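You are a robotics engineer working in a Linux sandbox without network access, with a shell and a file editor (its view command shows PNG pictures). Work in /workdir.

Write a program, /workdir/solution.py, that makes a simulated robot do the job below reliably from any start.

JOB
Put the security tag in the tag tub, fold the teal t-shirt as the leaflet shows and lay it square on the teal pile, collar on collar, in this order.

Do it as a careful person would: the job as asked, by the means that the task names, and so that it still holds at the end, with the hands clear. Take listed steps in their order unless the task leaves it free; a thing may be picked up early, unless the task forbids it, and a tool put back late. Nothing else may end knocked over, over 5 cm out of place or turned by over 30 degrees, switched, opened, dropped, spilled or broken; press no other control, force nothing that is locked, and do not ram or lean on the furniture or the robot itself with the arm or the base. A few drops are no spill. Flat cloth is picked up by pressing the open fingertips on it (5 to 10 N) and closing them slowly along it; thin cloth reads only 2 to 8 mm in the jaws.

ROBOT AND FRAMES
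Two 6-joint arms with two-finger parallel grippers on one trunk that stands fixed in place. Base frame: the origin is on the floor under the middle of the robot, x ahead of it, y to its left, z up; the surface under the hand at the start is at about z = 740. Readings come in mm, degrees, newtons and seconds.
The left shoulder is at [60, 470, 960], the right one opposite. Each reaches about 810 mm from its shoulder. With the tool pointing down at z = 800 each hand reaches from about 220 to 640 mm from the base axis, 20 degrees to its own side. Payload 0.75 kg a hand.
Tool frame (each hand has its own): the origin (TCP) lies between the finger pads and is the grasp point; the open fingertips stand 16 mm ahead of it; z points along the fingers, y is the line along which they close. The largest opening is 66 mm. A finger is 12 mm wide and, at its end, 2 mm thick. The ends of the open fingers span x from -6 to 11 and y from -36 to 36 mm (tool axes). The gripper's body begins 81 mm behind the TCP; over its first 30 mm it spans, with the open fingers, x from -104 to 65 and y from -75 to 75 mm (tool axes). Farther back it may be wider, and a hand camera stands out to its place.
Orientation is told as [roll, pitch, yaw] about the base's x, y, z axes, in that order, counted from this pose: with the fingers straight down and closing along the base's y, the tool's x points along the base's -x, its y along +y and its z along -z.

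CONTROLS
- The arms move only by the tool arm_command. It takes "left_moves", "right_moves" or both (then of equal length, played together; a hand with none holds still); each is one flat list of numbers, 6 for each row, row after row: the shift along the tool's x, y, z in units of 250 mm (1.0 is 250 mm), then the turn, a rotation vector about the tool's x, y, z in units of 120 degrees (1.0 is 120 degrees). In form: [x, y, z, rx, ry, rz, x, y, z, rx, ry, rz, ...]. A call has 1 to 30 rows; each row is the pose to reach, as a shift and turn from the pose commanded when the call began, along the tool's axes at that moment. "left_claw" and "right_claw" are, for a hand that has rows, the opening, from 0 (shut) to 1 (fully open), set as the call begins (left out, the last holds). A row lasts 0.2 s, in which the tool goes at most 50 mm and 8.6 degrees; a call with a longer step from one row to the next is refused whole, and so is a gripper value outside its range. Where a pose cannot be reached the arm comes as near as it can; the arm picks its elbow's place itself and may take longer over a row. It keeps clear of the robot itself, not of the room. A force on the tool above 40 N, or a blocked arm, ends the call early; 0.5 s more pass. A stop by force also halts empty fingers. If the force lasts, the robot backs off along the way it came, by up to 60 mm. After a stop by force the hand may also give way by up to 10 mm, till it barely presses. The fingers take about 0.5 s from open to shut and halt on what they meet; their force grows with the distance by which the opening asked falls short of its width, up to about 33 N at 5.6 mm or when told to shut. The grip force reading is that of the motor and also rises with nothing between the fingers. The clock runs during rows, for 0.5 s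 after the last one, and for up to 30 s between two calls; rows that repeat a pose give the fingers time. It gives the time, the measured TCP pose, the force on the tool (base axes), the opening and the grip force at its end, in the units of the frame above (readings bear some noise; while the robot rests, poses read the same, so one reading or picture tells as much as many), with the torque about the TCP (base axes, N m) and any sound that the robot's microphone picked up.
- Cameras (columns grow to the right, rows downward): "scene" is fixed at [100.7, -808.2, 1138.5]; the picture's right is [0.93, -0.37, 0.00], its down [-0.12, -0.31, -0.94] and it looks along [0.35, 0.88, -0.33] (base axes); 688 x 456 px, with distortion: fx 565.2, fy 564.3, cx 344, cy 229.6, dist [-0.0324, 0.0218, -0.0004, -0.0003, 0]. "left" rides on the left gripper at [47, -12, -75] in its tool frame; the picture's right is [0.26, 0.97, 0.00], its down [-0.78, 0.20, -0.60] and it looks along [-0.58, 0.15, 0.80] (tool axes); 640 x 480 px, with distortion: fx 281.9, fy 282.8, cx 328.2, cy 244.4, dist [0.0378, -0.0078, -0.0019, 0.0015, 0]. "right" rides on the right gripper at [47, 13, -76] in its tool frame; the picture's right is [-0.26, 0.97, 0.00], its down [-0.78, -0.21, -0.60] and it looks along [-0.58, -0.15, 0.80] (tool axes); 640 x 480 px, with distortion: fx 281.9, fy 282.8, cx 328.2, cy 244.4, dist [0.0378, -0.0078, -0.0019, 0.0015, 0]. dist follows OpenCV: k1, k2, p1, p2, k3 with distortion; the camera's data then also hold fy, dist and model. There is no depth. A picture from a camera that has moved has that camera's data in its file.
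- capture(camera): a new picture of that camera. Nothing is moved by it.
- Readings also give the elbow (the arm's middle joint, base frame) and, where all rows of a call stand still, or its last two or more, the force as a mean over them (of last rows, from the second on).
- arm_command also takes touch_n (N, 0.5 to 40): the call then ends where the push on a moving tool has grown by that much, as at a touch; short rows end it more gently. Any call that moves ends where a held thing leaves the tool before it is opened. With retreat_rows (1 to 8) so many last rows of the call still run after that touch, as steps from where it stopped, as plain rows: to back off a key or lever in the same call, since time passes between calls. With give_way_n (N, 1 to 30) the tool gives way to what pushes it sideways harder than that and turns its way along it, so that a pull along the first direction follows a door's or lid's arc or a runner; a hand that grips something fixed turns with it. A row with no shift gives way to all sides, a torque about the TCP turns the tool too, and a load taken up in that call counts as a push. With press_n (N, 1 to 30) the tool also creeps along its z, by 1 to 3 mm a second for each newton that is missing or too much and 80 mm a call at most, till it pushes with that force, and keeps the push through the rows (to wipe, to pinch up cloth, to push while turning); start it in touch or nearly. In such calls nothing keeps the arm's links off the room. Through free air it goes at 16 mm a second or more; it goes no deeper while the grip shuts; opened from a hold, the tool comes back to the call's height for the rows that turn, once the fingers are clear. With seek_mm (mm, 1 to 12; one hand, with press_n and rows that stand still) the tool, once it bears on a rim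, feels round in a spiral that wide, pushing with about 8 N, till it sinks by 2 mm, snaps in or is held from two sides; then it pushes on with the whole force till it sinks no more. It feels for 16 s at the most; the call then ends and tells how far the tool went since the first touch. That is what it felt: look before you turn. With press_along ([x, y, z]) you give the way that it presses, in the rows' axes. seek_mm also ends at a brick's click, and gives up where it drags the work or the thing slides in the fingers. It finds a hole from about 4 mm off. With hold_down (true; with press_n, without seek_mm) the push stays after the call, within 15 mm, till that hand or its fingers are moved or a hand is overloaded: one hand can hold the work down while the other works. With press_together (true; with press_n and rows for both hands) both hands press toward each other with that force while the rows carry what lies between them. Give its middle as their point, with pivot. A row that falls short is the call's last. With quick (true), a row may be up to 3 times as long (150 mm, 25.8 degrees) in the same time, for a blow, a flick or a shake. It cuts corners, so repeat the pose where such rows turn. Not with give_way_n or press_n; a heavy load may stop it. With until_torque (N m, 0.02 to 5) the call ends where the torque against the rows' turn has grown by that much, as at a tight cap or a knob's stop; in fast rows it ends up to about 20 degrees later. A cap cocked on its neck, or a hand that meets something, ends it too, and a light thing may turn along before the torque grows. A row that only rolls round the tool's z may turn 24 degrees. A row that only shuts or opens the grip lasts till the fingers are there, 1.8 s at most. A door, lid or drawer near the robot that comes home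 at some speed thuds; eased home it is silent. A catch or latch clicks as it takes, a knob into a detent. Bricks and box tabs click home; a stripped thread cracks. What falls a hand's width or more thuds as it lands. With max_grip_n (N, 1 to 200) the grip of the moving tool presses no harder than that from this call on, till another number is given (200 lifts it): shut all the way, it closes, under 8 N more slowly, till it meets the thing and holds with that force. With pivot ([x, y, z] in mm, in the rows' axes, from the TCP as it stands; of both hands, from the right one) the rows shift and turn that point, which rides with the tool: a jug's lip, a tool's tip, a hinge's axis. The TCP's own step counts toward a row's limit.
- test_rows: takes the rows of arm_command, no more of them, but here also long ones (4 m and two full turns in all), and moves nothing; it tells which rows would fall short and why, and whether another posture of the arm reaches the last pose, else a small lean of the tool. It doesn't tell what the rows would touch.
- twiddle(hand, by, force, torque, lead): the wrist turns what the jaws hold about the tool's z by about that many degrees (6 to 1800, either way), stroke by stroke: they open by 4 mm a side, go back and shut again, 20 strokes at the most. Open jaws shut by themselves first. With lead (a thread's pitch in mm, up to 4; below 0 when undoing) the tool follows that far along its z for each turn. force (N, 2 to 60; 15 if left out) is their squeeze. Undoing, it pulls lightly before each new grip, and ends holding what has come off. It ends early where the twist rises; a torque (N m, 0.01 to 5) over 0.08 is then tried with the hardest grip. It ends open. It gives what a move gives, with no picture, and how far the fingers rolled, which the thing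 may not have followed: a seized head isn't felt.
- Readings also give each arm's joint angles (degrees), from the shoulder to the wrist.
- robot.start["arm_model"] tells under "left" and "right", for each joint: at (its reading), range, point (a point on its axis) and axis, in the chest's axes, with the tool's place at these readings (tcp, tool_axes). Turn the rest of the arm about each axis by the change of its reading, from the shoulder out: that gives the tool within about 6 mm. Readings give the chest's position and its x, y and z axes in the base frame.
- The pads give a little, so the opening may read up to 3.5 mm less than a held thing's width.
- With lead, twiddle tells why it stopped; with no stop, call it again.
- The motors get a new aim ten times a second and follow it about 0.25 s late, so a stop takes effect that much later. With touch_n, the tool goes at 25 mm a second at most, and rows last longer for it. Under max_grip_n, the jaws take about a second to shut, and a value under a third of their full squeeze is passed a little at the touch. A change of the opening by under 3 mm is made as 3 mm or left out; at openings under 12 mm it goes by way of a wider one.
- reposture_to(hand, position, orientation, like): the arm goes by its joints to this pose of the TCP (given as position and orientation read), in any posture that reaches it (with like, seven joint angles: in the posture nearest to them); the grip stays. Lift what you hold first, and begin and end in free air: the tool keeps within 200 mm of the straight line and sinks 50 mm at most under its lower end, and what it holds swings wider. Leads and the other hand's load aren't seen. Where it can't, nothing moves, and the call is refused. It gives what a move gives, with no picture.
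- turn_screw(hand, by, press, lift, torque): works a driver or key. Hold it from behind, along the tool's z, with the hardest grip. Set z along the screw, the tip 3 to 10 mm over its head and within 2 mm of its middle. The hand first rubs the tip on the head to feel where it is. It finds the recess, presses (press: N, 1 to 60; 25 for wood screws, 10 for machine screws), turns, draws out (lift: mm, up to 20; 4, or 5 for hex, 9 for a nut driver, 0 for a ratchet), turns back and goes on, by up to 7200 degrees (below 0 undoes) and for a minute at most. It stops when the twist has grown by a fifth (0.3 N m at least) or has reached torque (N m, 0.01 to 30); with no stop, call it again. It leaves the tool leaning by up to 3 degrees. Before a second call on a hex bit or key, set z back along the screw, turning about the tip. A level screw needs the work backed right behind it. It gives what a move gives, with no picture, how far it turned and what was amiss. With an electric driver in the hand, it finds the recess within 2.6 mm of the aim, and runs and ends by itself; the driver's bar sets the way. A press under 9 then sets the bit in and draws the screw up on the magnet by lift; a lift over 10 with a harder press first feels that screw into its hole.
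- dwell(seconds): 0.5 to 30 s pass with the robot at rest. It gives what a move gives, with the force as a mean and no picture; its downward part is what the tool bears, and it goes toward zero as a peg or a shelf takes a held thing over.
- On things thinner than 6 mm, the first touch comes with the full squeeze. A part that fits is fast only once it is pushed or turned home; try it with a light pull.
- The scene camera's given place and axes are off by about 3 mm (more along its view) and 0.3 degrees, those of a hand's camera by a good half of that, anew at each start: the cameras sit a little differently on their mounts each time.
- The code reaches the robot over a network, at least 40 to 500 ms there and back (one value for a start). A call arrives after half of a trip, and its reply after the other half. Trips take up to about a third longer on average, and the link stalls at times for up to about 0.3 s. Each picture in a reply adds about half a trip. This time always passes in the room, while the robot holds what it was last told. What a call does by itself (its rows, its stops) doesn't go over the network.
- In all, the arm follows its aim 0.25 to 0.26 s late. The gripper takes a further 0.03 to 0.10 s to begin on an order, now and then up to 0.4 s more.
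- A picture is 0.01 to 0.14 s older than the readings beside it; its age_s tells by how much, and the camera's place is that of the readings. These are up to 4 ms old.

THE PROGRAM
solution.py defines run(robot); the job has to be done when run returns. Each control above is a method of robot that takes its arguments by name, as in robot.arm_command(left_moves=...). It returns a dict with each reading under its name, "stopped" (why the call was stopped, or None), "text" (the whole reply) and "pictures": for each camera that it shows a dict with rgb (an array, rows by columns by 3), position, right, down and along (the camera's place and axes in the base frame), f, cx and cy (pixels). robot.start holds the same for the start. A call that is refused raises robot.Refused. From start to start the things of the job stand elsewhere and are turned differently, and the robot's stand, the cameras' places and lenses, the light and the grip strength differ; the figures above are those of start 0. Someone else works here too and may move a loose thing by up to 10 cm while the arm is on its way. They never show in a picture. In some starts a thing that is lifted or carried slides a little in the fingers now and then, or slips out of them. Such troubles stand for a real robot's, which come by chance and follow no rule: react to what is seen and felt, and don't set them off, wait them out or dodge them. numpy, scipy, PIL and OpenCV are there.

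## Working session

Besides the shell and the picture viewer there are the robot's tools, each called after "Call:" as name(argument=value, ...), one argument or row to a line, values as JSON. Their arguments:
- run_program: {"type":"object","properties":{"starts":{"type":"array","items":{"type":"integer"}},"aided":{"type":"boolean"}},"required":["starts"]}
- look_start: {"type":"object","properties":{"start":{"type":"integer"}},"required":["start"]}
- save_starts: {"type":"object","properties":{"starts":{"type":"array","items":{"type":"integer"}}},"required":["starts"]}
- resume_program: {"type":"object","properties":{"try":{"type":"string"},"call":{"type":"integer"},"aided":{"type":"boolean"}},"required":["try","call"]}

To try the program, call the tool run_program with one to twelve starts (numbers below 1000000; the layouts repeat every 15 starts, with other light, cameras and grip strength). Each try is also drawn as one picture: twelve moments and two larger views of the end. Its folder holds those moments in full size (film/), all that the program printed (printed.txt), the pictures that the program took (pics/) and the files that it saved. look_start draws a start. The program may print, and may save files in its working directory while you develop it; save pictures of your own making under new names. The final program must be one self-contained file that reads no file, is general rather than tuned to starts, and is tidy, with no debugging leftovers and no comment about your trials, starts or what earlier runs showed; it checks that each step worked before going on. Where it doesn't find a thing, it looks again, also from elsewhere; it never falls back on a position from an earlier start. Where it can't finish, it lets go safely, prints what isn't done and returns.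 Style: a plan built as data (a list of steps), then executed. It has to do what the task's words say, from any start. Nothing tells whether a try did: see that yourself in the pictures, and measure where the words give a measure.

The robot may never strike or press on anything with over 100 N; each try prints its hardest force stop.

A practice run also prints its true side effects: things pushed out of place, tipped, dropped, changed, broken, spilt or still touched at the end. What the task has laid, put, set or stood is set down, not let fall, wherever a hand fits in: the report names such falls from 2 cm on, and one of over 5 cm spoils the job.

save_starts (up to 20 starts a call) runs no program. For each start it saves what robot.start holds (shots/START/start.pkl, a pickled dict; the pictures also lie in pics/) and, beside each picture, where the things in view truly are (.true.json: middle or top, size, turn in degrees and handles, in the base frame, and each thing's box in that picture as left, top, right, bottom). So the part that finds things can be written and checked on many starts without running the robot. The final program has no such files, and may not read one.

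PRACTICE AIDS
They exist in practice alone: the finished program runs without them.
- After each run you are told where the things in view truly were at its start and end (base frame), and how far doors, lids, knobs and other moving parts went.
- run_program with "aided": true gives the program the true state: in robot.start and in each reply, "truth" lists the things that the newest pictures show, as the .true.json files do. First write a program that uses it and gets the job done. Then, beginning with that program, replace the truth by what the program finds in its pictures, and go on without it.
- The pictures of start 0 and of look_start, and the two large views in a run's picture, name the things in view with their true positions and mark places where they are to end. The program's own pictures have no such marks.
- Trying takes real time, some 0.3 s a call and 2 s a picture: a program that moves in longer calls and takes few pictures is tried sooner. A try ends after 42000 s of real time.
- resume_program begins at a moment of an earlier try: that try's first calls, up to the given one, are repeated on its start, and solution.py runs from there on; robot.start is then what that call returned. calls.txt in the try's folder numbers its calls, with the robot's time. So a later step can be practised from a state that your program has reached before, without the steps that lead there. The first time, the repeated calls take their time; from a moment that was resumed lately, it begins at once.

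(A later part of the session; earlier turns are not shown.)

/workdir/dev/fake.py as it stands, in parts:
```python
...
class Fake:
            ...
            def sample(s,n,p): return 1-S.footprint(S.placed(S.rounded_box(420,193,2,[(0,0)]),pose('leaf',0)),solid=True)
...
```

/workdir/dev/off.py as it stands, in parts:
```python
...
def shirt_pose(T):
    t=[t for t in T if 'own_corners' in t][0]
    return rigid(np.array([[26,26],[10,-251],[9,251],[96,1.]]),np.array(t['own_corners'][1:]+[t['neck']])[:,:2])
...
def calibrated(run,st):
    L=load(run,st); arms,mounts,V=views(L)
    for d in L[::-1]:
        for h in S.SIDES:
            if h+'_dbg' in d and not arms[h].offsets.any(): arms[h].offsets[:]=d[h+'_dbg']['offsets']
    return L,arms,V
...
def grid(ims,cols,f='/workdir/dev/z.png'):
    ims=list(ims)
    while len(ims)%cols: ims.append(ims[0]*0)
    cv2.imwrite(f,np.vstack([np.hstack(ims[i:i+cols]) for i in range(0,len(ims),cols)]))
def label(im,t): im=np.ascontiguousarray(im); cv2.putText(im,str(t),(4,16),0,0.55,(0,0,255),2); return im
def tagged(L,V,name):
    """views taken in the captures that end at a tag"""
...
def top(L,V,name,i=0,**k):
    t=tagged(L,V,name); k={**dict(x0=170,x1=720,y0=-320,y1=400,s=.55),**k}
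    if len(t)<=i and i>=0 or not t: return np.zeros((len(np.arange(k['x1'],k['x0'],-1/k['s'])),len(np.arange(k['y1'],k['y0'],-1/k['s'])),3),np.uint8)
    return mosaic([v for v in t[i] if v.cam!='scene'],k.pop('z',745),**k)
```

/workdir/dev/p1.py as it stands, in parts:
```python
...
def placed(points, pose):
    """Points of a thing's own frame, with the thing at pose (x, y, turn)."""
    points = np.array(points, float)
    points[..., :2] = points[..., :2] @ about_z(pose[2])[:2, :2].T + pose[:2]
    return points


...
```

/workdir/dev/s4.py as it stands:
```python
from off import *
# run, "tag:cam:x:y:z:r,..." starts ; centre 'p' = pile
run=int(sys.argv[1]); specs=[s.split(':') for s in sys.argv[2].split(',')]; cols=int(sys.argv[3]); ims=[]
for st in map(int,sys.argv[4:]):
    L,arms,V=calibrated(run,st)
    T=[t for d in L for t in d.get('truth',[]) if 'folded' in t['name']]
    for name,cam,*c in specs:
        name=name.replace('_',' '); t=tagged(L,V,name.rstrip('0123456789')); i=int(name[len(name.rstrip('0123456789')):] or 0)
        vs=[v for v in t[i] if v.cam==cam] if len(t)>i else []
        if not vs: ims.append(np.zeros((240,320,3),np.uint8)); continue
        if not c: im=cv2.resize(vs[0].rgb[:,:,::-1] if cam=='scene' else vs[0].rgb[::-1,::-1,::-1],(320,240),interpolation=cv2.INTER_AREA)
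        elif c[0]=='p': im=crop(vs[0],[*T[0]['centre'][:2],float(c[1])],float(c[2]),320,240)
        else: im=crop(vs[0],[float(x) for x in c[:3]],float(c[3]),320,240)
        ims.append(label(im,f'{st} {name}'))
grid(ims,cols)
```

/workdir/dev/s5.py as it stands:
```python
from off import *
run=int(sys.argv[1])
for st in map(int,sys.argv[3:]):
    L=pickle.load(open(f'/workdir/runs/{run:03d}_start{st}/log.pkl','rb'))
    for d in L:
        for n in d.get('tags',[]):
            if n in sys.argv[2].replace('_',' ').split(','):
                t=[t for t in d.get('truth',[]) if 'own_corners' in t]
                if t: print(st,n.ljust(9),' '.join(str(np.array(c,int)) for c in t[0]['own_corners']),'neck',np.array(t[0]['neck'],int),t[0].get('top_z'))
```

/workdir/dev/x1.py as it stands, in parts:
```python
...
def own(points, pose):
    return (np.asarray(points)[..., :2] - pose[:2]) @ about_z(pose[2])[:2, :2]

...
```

```bash
cd /workdir/dev; for k in 0 1 2 3 4 5 6 7 8 9 10 13; do echo "== $k $(grep VAR ../runs/014_start$k/notes.txt)"; grep "  strip\|hem at\|  packet\|  meet" ../runs/014_start$k/notes.txt | sed 's/np.float..//g; s/\(\.[0-9]\)[0-9]*/\1/g' | tr '\n' ' '; echo; grep -A1 "^   pile" ../runs/014_start$k/notes.txt | grep "   pile" | tail -1; grep -B3 "#### packet up" ../runs/014_start$k/notes.txt >/dev/null; grep -A12 "#### before" ../runs/014_start$k/notes.txt | grep "n=1 " | sed 's/.* \([lr]\) n=1 .*g=\([0-9.]*\) gf.*/\1\2/' | tr '\n' ' '; echo; done
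```

```text
== 0 VAR 0 (('tip', 70), (76, 44, 300), (22, 50, 15))
   strip [359.  113.2 -95.2] 424.1 [184.  187.9] [95.8 96.7] [208.9 204.4]    hem at -114.0    packet [351.9 -15.6  87.7] 229.9 [181.8 184.3]    meet [480. -90.  30.] ((24.0), (37.5)) [  2.4 -97. ]    packet [432.1 151.7  30.3] 230.5 [182.4 183.5] 
   pile [490.5 -90.5  31. ] 192 [[493. -97. 750.  31.   0.]
l3.0 r3.1 l3.0 r3.3 l2.6 r3.9 l5.2 r8.0 
== 1 VAR 1 (('tip', 50), (76, 44, 300), (22, 50, 15))
   strip [364.5 109.4 -95.4] 418.7 [190.4 191.7] [96.5 94.4] [210.9 201.5]    hem at -117.8    packet [343.2   9.8  78.7] 230.2 [185.9 194.5]    meet [490. -90.  20.] ((18.0), (28.0)) [ -1.9 -97. ]    packet [425.3 163.8  22.3] 227.0 [205.  196.2] 
   pile [484.  -96.1  21.5] 172 [[ 485. -104.  750.   22.    0.]
l3.6 r2.2 l3.2 r2.2 l5.0 r3.6 l6.8 r3.6 l7.9 r8.3 
== 2 VAR 2 (('tip', 50), (70, 44, 300), (22, 40, 15))
   strip [340.4 103.4 -97.2] 421.9 [181.1 174.4] [84.5 86.4] [217.4 210.4]    hem at -121.2    packet [326.3 -37.2  87.2] 210.9 [165.3 188.5]    meet [490. -90.  25.] ((12.5), (24.0)) [ -7.7 -97. ]    packet [432.5 163.3  21.1] 219.2 [200.7 187.7] 
   pile [ 461.2 -112.3   26.6] 198 [[ 464. -118.  750.   27.    0.]
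l3.0 r2.1 l2.2 r2.7 l2.2 r2.9 l5.6 r5.9 
== 3 VAR 3 (('tip', 30), (76, 44, 300), (22, 60, 15))
   strip [354.6 103.6 -95.1] 422.2 [183.5 183.6] [92.5 90.9] [211.7 205. ]    hem at -117.5    packet [342.9 -25.8  80.4] 217.5 [182. 182.]    meet [440. -90.  20.] ((35.0), (42.3)) [-15.9 -97. ]    packet [426.2 159.9  27.9] 216.3 [185.6 184.7] 
   pile [ 423.2 -102.1   21.2] 245 [[ 431. -108.  750.   21.    0.]
l3.1 r3.1 l2.7 r3.4 l3.1 r3.1 l7.1 r8.5 
== 4 VAR 4 (('tip', 70), (70, 44, 300), (30, 50, 15))
   strip [368.  111.8 -94.8] 420.7 [192.7 190.7] [95.  95.5] [216.6 202.5]    hem at -102.3    packet [351.8 -24.6  85.1] 225.7 [200.2 185. ]    meet [480. -90.  20.] ((20.0), (28.0)) [ -5. -97.]    packet [430.2 158.8  22.9] 223.5 [198.  202.5] 
   pile [476.6 -97.6  21.3] 189 [[ 480. -105.  750.   22.    0.]
l2.4 r2.4 l3.4 r3.8 l5.8 r6.7 l7.2 r8.4 
== 5 VAR 5 (('tip', 70), (76, 48, 300), (30, 50, 5))
   strip [360.  108.1 -92.8] 426.8 [179.1 186.6] [94.8 95.2] [208.6 208.2]    hem at -97.9    packet [361.7 -32.9  92.5] 226.6 [194.8 190.7]    meet [440. -90.  20.] ((35.0), (43.1)) [-27.4 -97. ]    packet [429.7 157.3  25.5] 228.3 [197.1 195.7] 
   pile [ 385.2 -113.7   22.5] 183 [[ 395. -122.  750.   21.    0.]
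l3.1 r3.1 l2.9 r2.8 l3.6 r4.1 l6.4 r6.7 
== 6 VAR 6 (('tip', 30), (76, 44, 300), (22, 50, 25))
   strip [354.3 121.1 -94.9] 418.3 [183.  175.1] [88.6 86.5] [217.9 206.1]    hem at -107.3    packet [340.1   9.7  80.7] 225.7 [174.9 191.8]    meet [440. -90.  20.] ((34.3), (34.3)) [ 19.2 -97. ]    packet [431.3 164.5  25.3] 224.4 [190.8 192.8] 
   pile [455.7 -87.8  21.7] 224 [[457. -92. 750.  22.   0.]
l3.1 r2.1 l2.2 r3.2 l8.0 r2.1 l5.2 r7.7 
== 7 VAR 7 (('tip', 50), (70, 44, 300), (15, 50, 15))
   strip [355.3 114.6 -96.2] 421.2 [173.5 178. ] [91.5 91.7] [216.5 205.2]    hem at -123.8    packet [339.  -26.5  90. ] 215.0 [198. 198.]    meet [480. -90.  20.] ((27.0), (56.0)) [ 49.9 -97. ]    packet [431.1 158.3  23. ] 219.0 [212.7 192.4] 
   pile [524.9 -79.6  20.3] 202 [[531. -86. 750.  21.   0.]
l3.1 r3.1 l2.6 r2.9 l2.6 r3.1 l2.1 r2.1 l0.0 r6.0 
== 8 VAR 8 (('tip', 90), (76, 44, 300), (22, 40, 25))
   strip [362.6 114.4 -93.9] 421.8 [187.1 186.5] [93.6 92.5] [213.7 203. ]    hem at -97.0    packet [366.1 -36.1  89.2] 220.0 [158.4 181.7]    meet [440. -90.  20.] ((35.0), (43.1)) [ 35.8 -97. ]    packet [430.  155.1  28.5] 216.5 [171.2 187.2] 
   pile [485.7 -80.8  20.7] 204 [[489. -86. 750.  21.   0.]
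l3.4 r2.2 l2.9 r3.5 l3.6 r6.7 l0.0 r6.7 
== 9 VAR 9 (('tip', 90), (70, 44, 300), (30, 60, 15))
   strip [360.6 117.1 -94.3] 424.5 [183.5 185.2] [92.1 92.3] [222.5 205. ]    hem at -92.2    packet [351.6 -34.1  84.1] 227.7 [201.9 194.9]    meet [440. -90.  25.] ((28.0), (29.5)) [-26. -97.]    packet [431.7 153.4  26.6] 224.2 [203.  201.2] 
   pile [ 394.5 -116.1   27.1] 160 [[ 395. -124.  750.   27.    0.]
l2.8 r2.1 l4.2 r3.8 l3.1 r2.1 l7.0 r7.0 
== 10 VAR 10 (('tip', 50), (76, 48, 300), (15, 40, 15))
   strip [354.4 118.5 -92.6] 417.0 [188.9 188.3] [95.7 93.4] [213.2 202.1]    hem at -97.4    packet [342.3 -32.5  84.1] 206.3 [191.9 190.4]    meet [450. -90.  35.] ((28.5), (35.1)) [  8.2 -97. ]    packet [433.6 161.4  29.4] 215.2 [195.6 192.7] 
   pile [460.2 -98.9  30.7] 115 [[ 484. -133.  750.   23.    0.]
l2.4 r2.2 l3.0 r3.7 l4.7 r4.6 l3.8 r7.9 
== 13 VAR 13 (('tip', 70), (76, 44, 300), (22, 50, 15))
   strip [352.4 115.3 -92. ] 419.9 [176.9 178.2] [92.6 87.9] [215.8 207.8]    hem at -99.3    packet [348.2 -41.   84.8] 216.3 [181.6 181.7]    meet [440. -90.  20.] ((35.0), (72.0)) [  3.3 -97. ]    packet [433.8 153.6  27.8] 217.2 [187.3 183.4] 
   pile [ 429.7 -104.3   20.4] 230 [[ 436. -110.  750.   21.    0.]
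l3.2 r2.1 l4.6 r2.9 l3.2 r5.1 l5.8 r6.7 
```

```bash
cd /workdir/dev; cat > s7.py <<'E'
from off import *
run=int(sys.argv[1]); ims=[]
for st in map(int,sys.argv[2:]):
    L,arms,V=calibrated(run,st)
    ims.append(label(cv2.resize(top(L,V,'ov met',x0=290,x1=590,y0=-10,y1=330,s=1,z=755),(272,240)),st))
    t=tagged(L,V,'before')[-1]
    for v in sorted(t,key=lambda v:v.cam): ims.append(label(cv2.resize(v.rgb[::-1,::-1,::-1][:300,120:520],(320,240),interpolation=cv2.INTER_AREA),v.cam))
grid(ims,6)
E
python s7.py 14 7 8 0 1 2 5 10 6
```

```text
(no output)
```

View /workdir/dev/z.png

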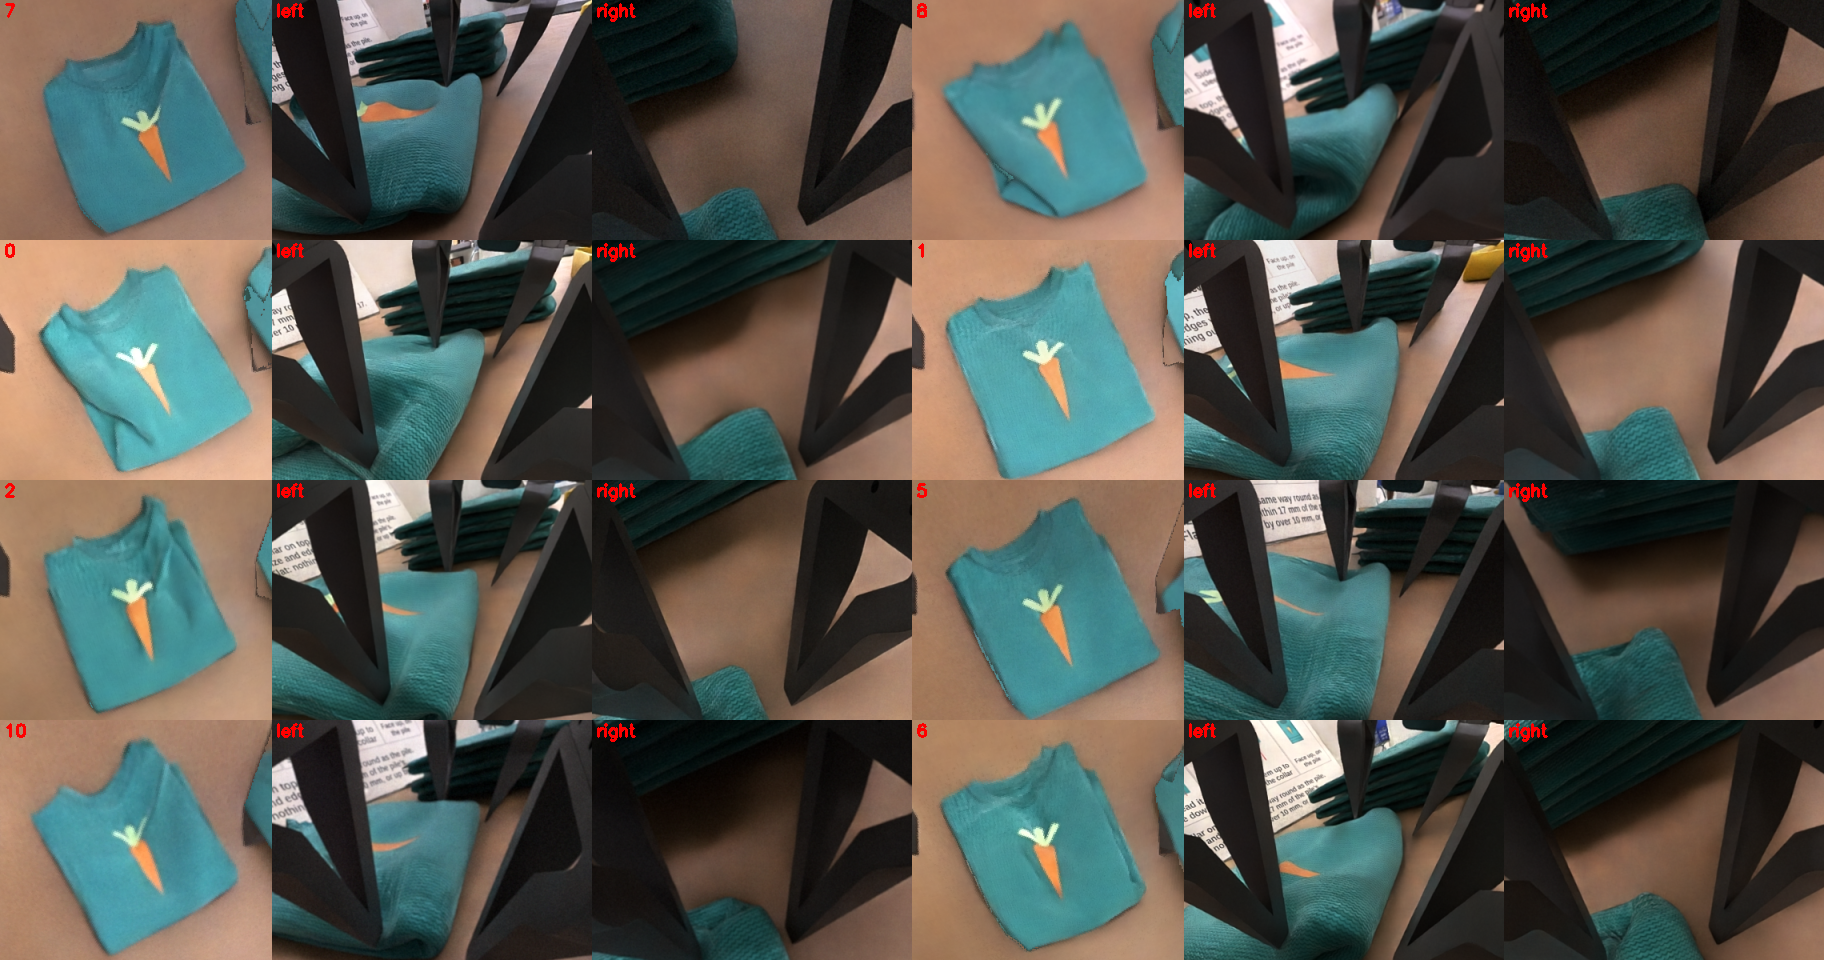

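```bash
cd /workdir/dev; python s4.py 14 "ov_strip:left,chest_up:scene:340:-60:830:270,chest_up:left,chest_up:right,chest_half:scene:340:-60:790:230,ov_packet:right" 6 0 8 7 10 9; python s5.py 14 "chest_up,chest_half,chest_down,ov_packet" 0 8 9 3
```

```text
0 chest up  [333  38 763] [380  33 755] [ 316 -111  893] [ 368 -134  869] neck [ 336 -163  944] 961.0
0 chest half [333  38 763] [380  32 755] [332  16 785] [380 -28 772] neck [346 -37 835] 857.0
0 chest down [338  46 752] [377  39 748] [319  34 750] [381  -1 754] neck [351  31 771] 788.0
0 ov packet [338  46 753] [378  39 751] [320  34 753] [382  -2 754] neck [351  91 742] 787.0
8 chest up  [347  18 759] [404  16 758] [ 415 -107  851] [ 385 -134  885] neck [ 359 -148  958] 971.0
8 chest half [348  18 759] [402  16 758] [418 -15 755] [390 -35 782] neck [363 -42 851] 861.0
8 chest down [350  30 749] [400  21 747] [417 -13 748] [387  -8 764] neck [368  21 788] 796.0
8 ov packet [352  30 752] [401  21 750] [418 -12 749] [389  -9 767] neck [374  70 742] 788.0
9 chest up  [338  12 754] [403   7 760] [338 -87 848] [ 362 -141  871] neck [ 350 -159  955] 971.0
9 chest half [338  12 754] [403   8 760] [375 -12 745] [365 -57 771] neck [355 -54 848] 865.0
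9 chest down [343  32 751] [401  24 751] [377   0 744] [365 -25 764] neck [359  14 782] 795.0
9 ov packet [343  34 752] [403  27 750] [380   8 745] [368 -19 763] neck [370  71 742] 779.0
3 chest up  [325  29 761] [395  25 760] [ 321 -118  863] [ 363 -141  860] neck [ 335 -173  946] 964.0
3 chest half [325  29 761] [394  25 760] [332  -8 755] [366 -45 760] neck [345 -43 839] 859.0
3 chest down [331  39 751] [387  32 754] [325  -2 750] [364 -27 753] neck [351  26 774] 791.0
3 ov packet [331  39 751] [386  32 754] [325  -3 750] [364 -28 752] neck [366  74 742] 786.0
```

View /workdir/dev/z.png

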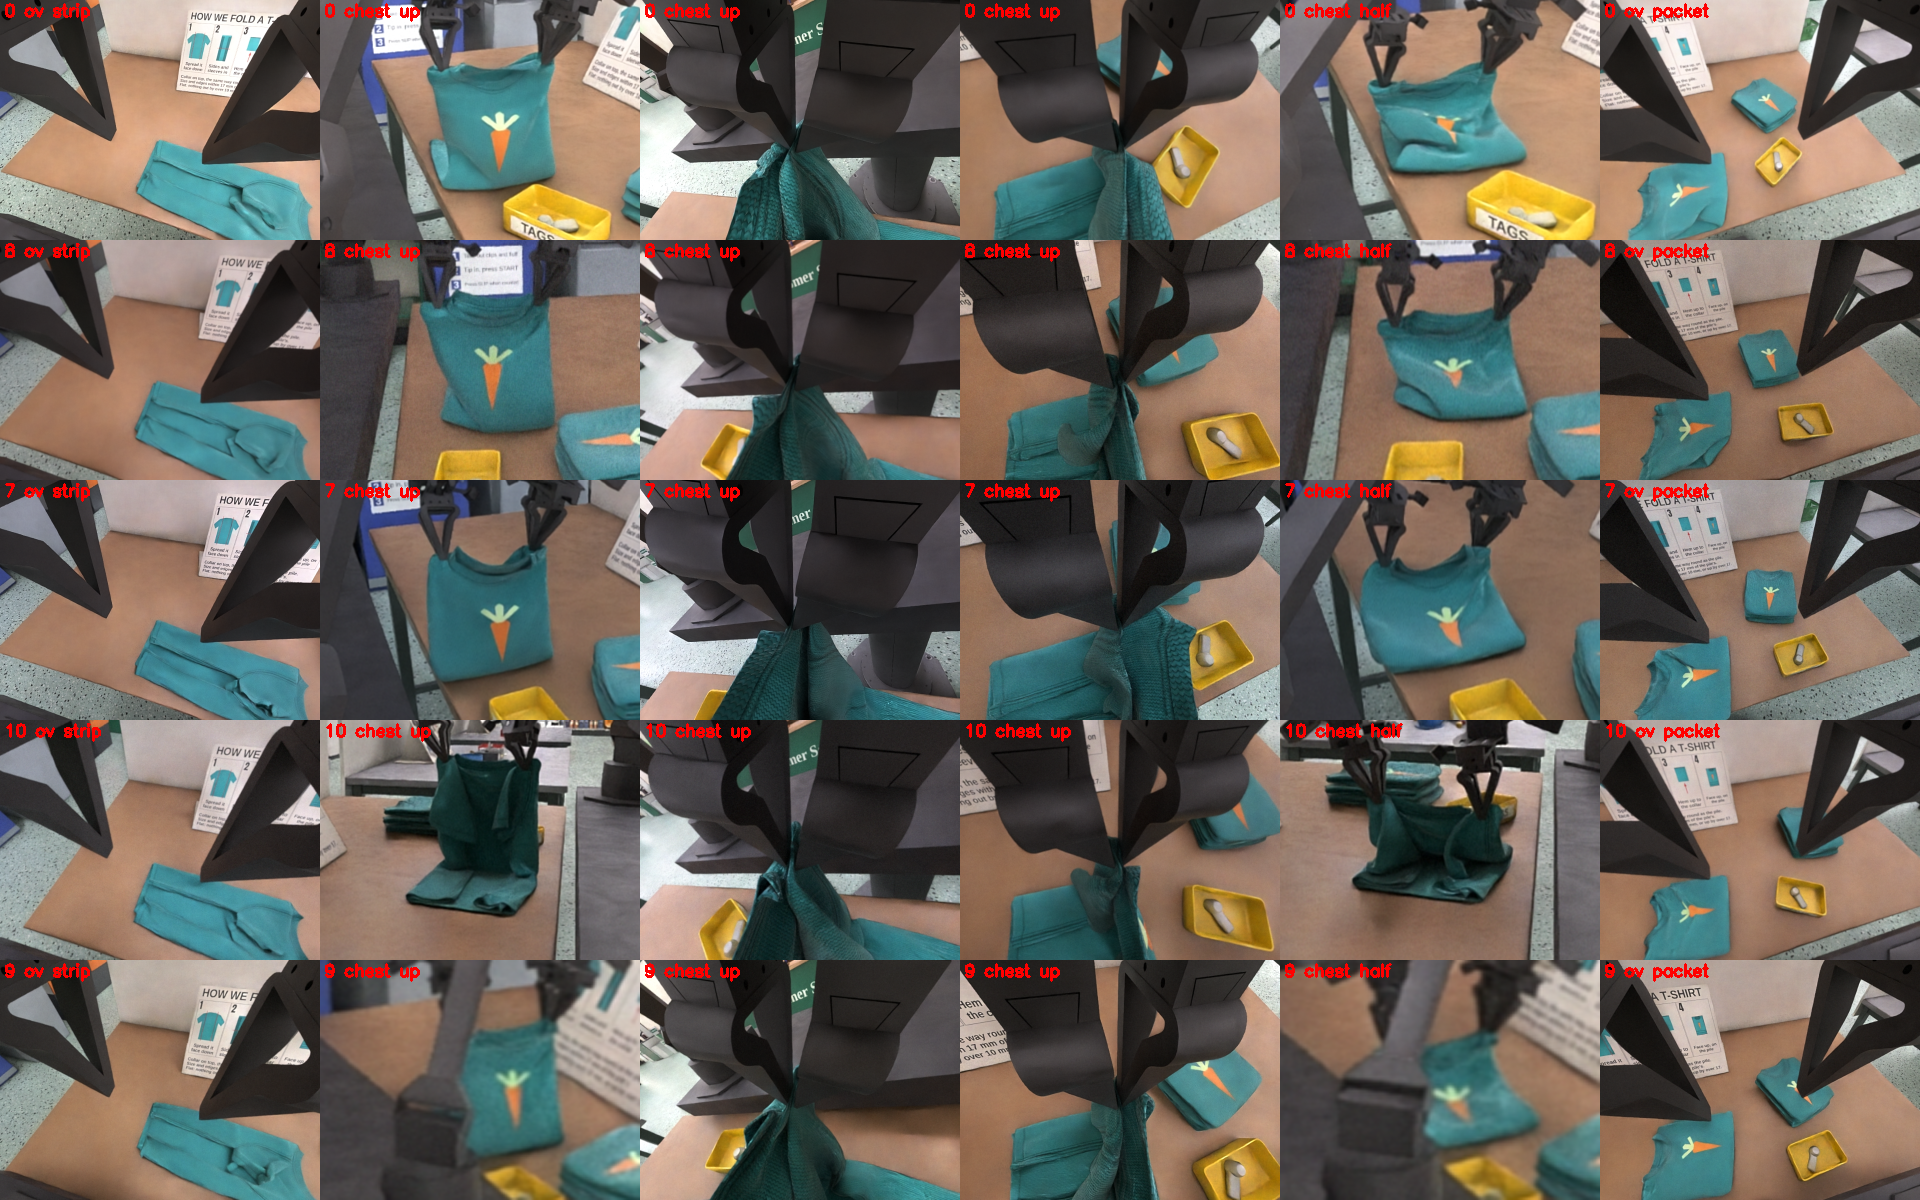

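```bash
cd /workdir/dev; cat > s8.py <<'E'
from off import *
# final views in the frame of the pile's top packet
run=int(sys.argv[1]); name=sys.argv[2].replace('_',' '); cams=sys.argv[3].split(','); ims=[]
for st in map(int,sys.argv[5:]):
    L,arms,V=calibrated(run,st); F={}; P=None
    for d in L:
        for t in d.get('truth',[]):
            if 'folded' in t['name']: F[round((t['centre'][2]-750)/21)]=t
            if 'own_corners' in t: T=t
        if name in d.get('tags',[]): P=np.array([*F[2]['centre'][:2],F[2]['yaw']+90]); C=S.own(np.array(T['corners']+[T['neck']],float),P)
    if P is None: continue
    for cam in cams:
        v=[v for v in tagged(L,V,name)[-1] if v.cam==cam][0]; v.masks['rgb']=v.rgb[:,:,::-1].copy()
        X,Y=np.meshgrid(np.arange(160,-160,-1.),np.arange(150,-150,-1.),indexing='ij')
        im=np.ascontiguousarray(v.sample('rgb',S.placed(np.dstack([X,Y,np.full_like(X,815)]),P)).astype(np.uint8))
        cv2.rectangle(im,(150-94,160-114),(150+94,160+114),(0,0,255),1); cv2.rectangle(im,(150-111,160-131),(150+111,160+131),(0,200,255),1)
        for c in C: cv2.circle(im,(int(150-c[1]),int(160-c[0])),2,(255,0,255),-1)
        ims.append(label(im,f'{st} {cam}'))
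grid(ims,int(sys.argv[4]))
E
python s8.py 14 ov_laid left,right 6 0 1 2 3 4 5 6 9 13
```

```text
(no output)
```

View /workdir/dev/z.png

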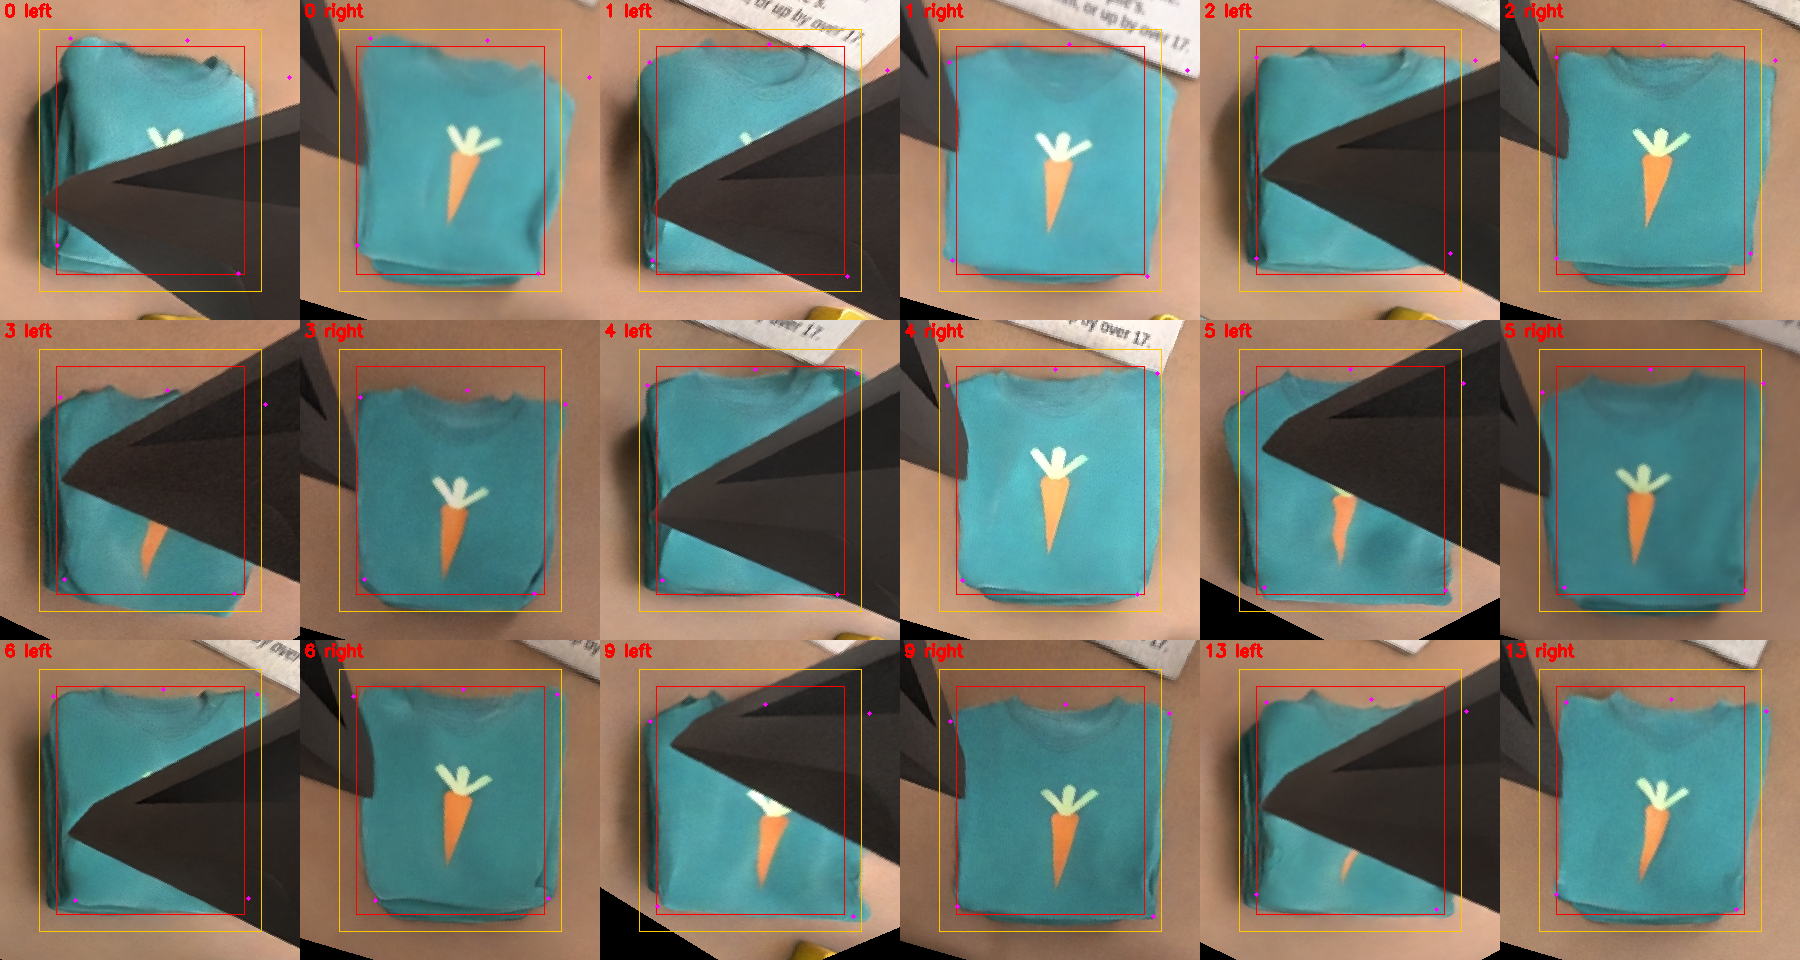

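```bash
cd /workdir/dev; python s4.py 14 "ov_strip:right:355:10:750:200,packet_up:scene:440:165:950:190,packet_up:left,over_pile:scene:570:-55:940:190,over_pile:right,on_pile:scene:470:-90:830:190" 6 0 1 2 4 6; python s5.py 14 "ov_met,packet_up,over_pile,on_pile" 1 4
```

```text
1 ov met    [462 219 749] [491 160 749] [452 203 745] [466 148 753] neck [529 198 742] 775.0
1 packet up [445 204 873] [481 142 871] [446 177 879] [458 171 886] neck [477 169 841] 1059.0
1 over pile [593 -33 876] [ 625 -105  874] [595 -64 878] [601 -61 889] neck [616 -62 842] 1060.0
1 on pile   [537 -45 811] [ 572 -137  808] [559 -92 811] [545 -64 809] neck [597 -72 803] 855.0
4 ov met    [487 214 749] [499 147 748] [459  81 753] [435 187 745] neck [528 205 742] 784.0
4 packet up [453 201 864] [477 151 878] [507 114 935] [446 188 925] neck [483 182 843] 1054.0
4 over pile [598 -38 868] [611 -99 880] [ 630 -134  942] [586 -46 929] neck [611 -56 848] 1057.0
4 on pile   [533 -65 822] [ 551 -135  812] [ 524 -184  810] [500 -80 811] neck [582 -62 804] 854.0
```

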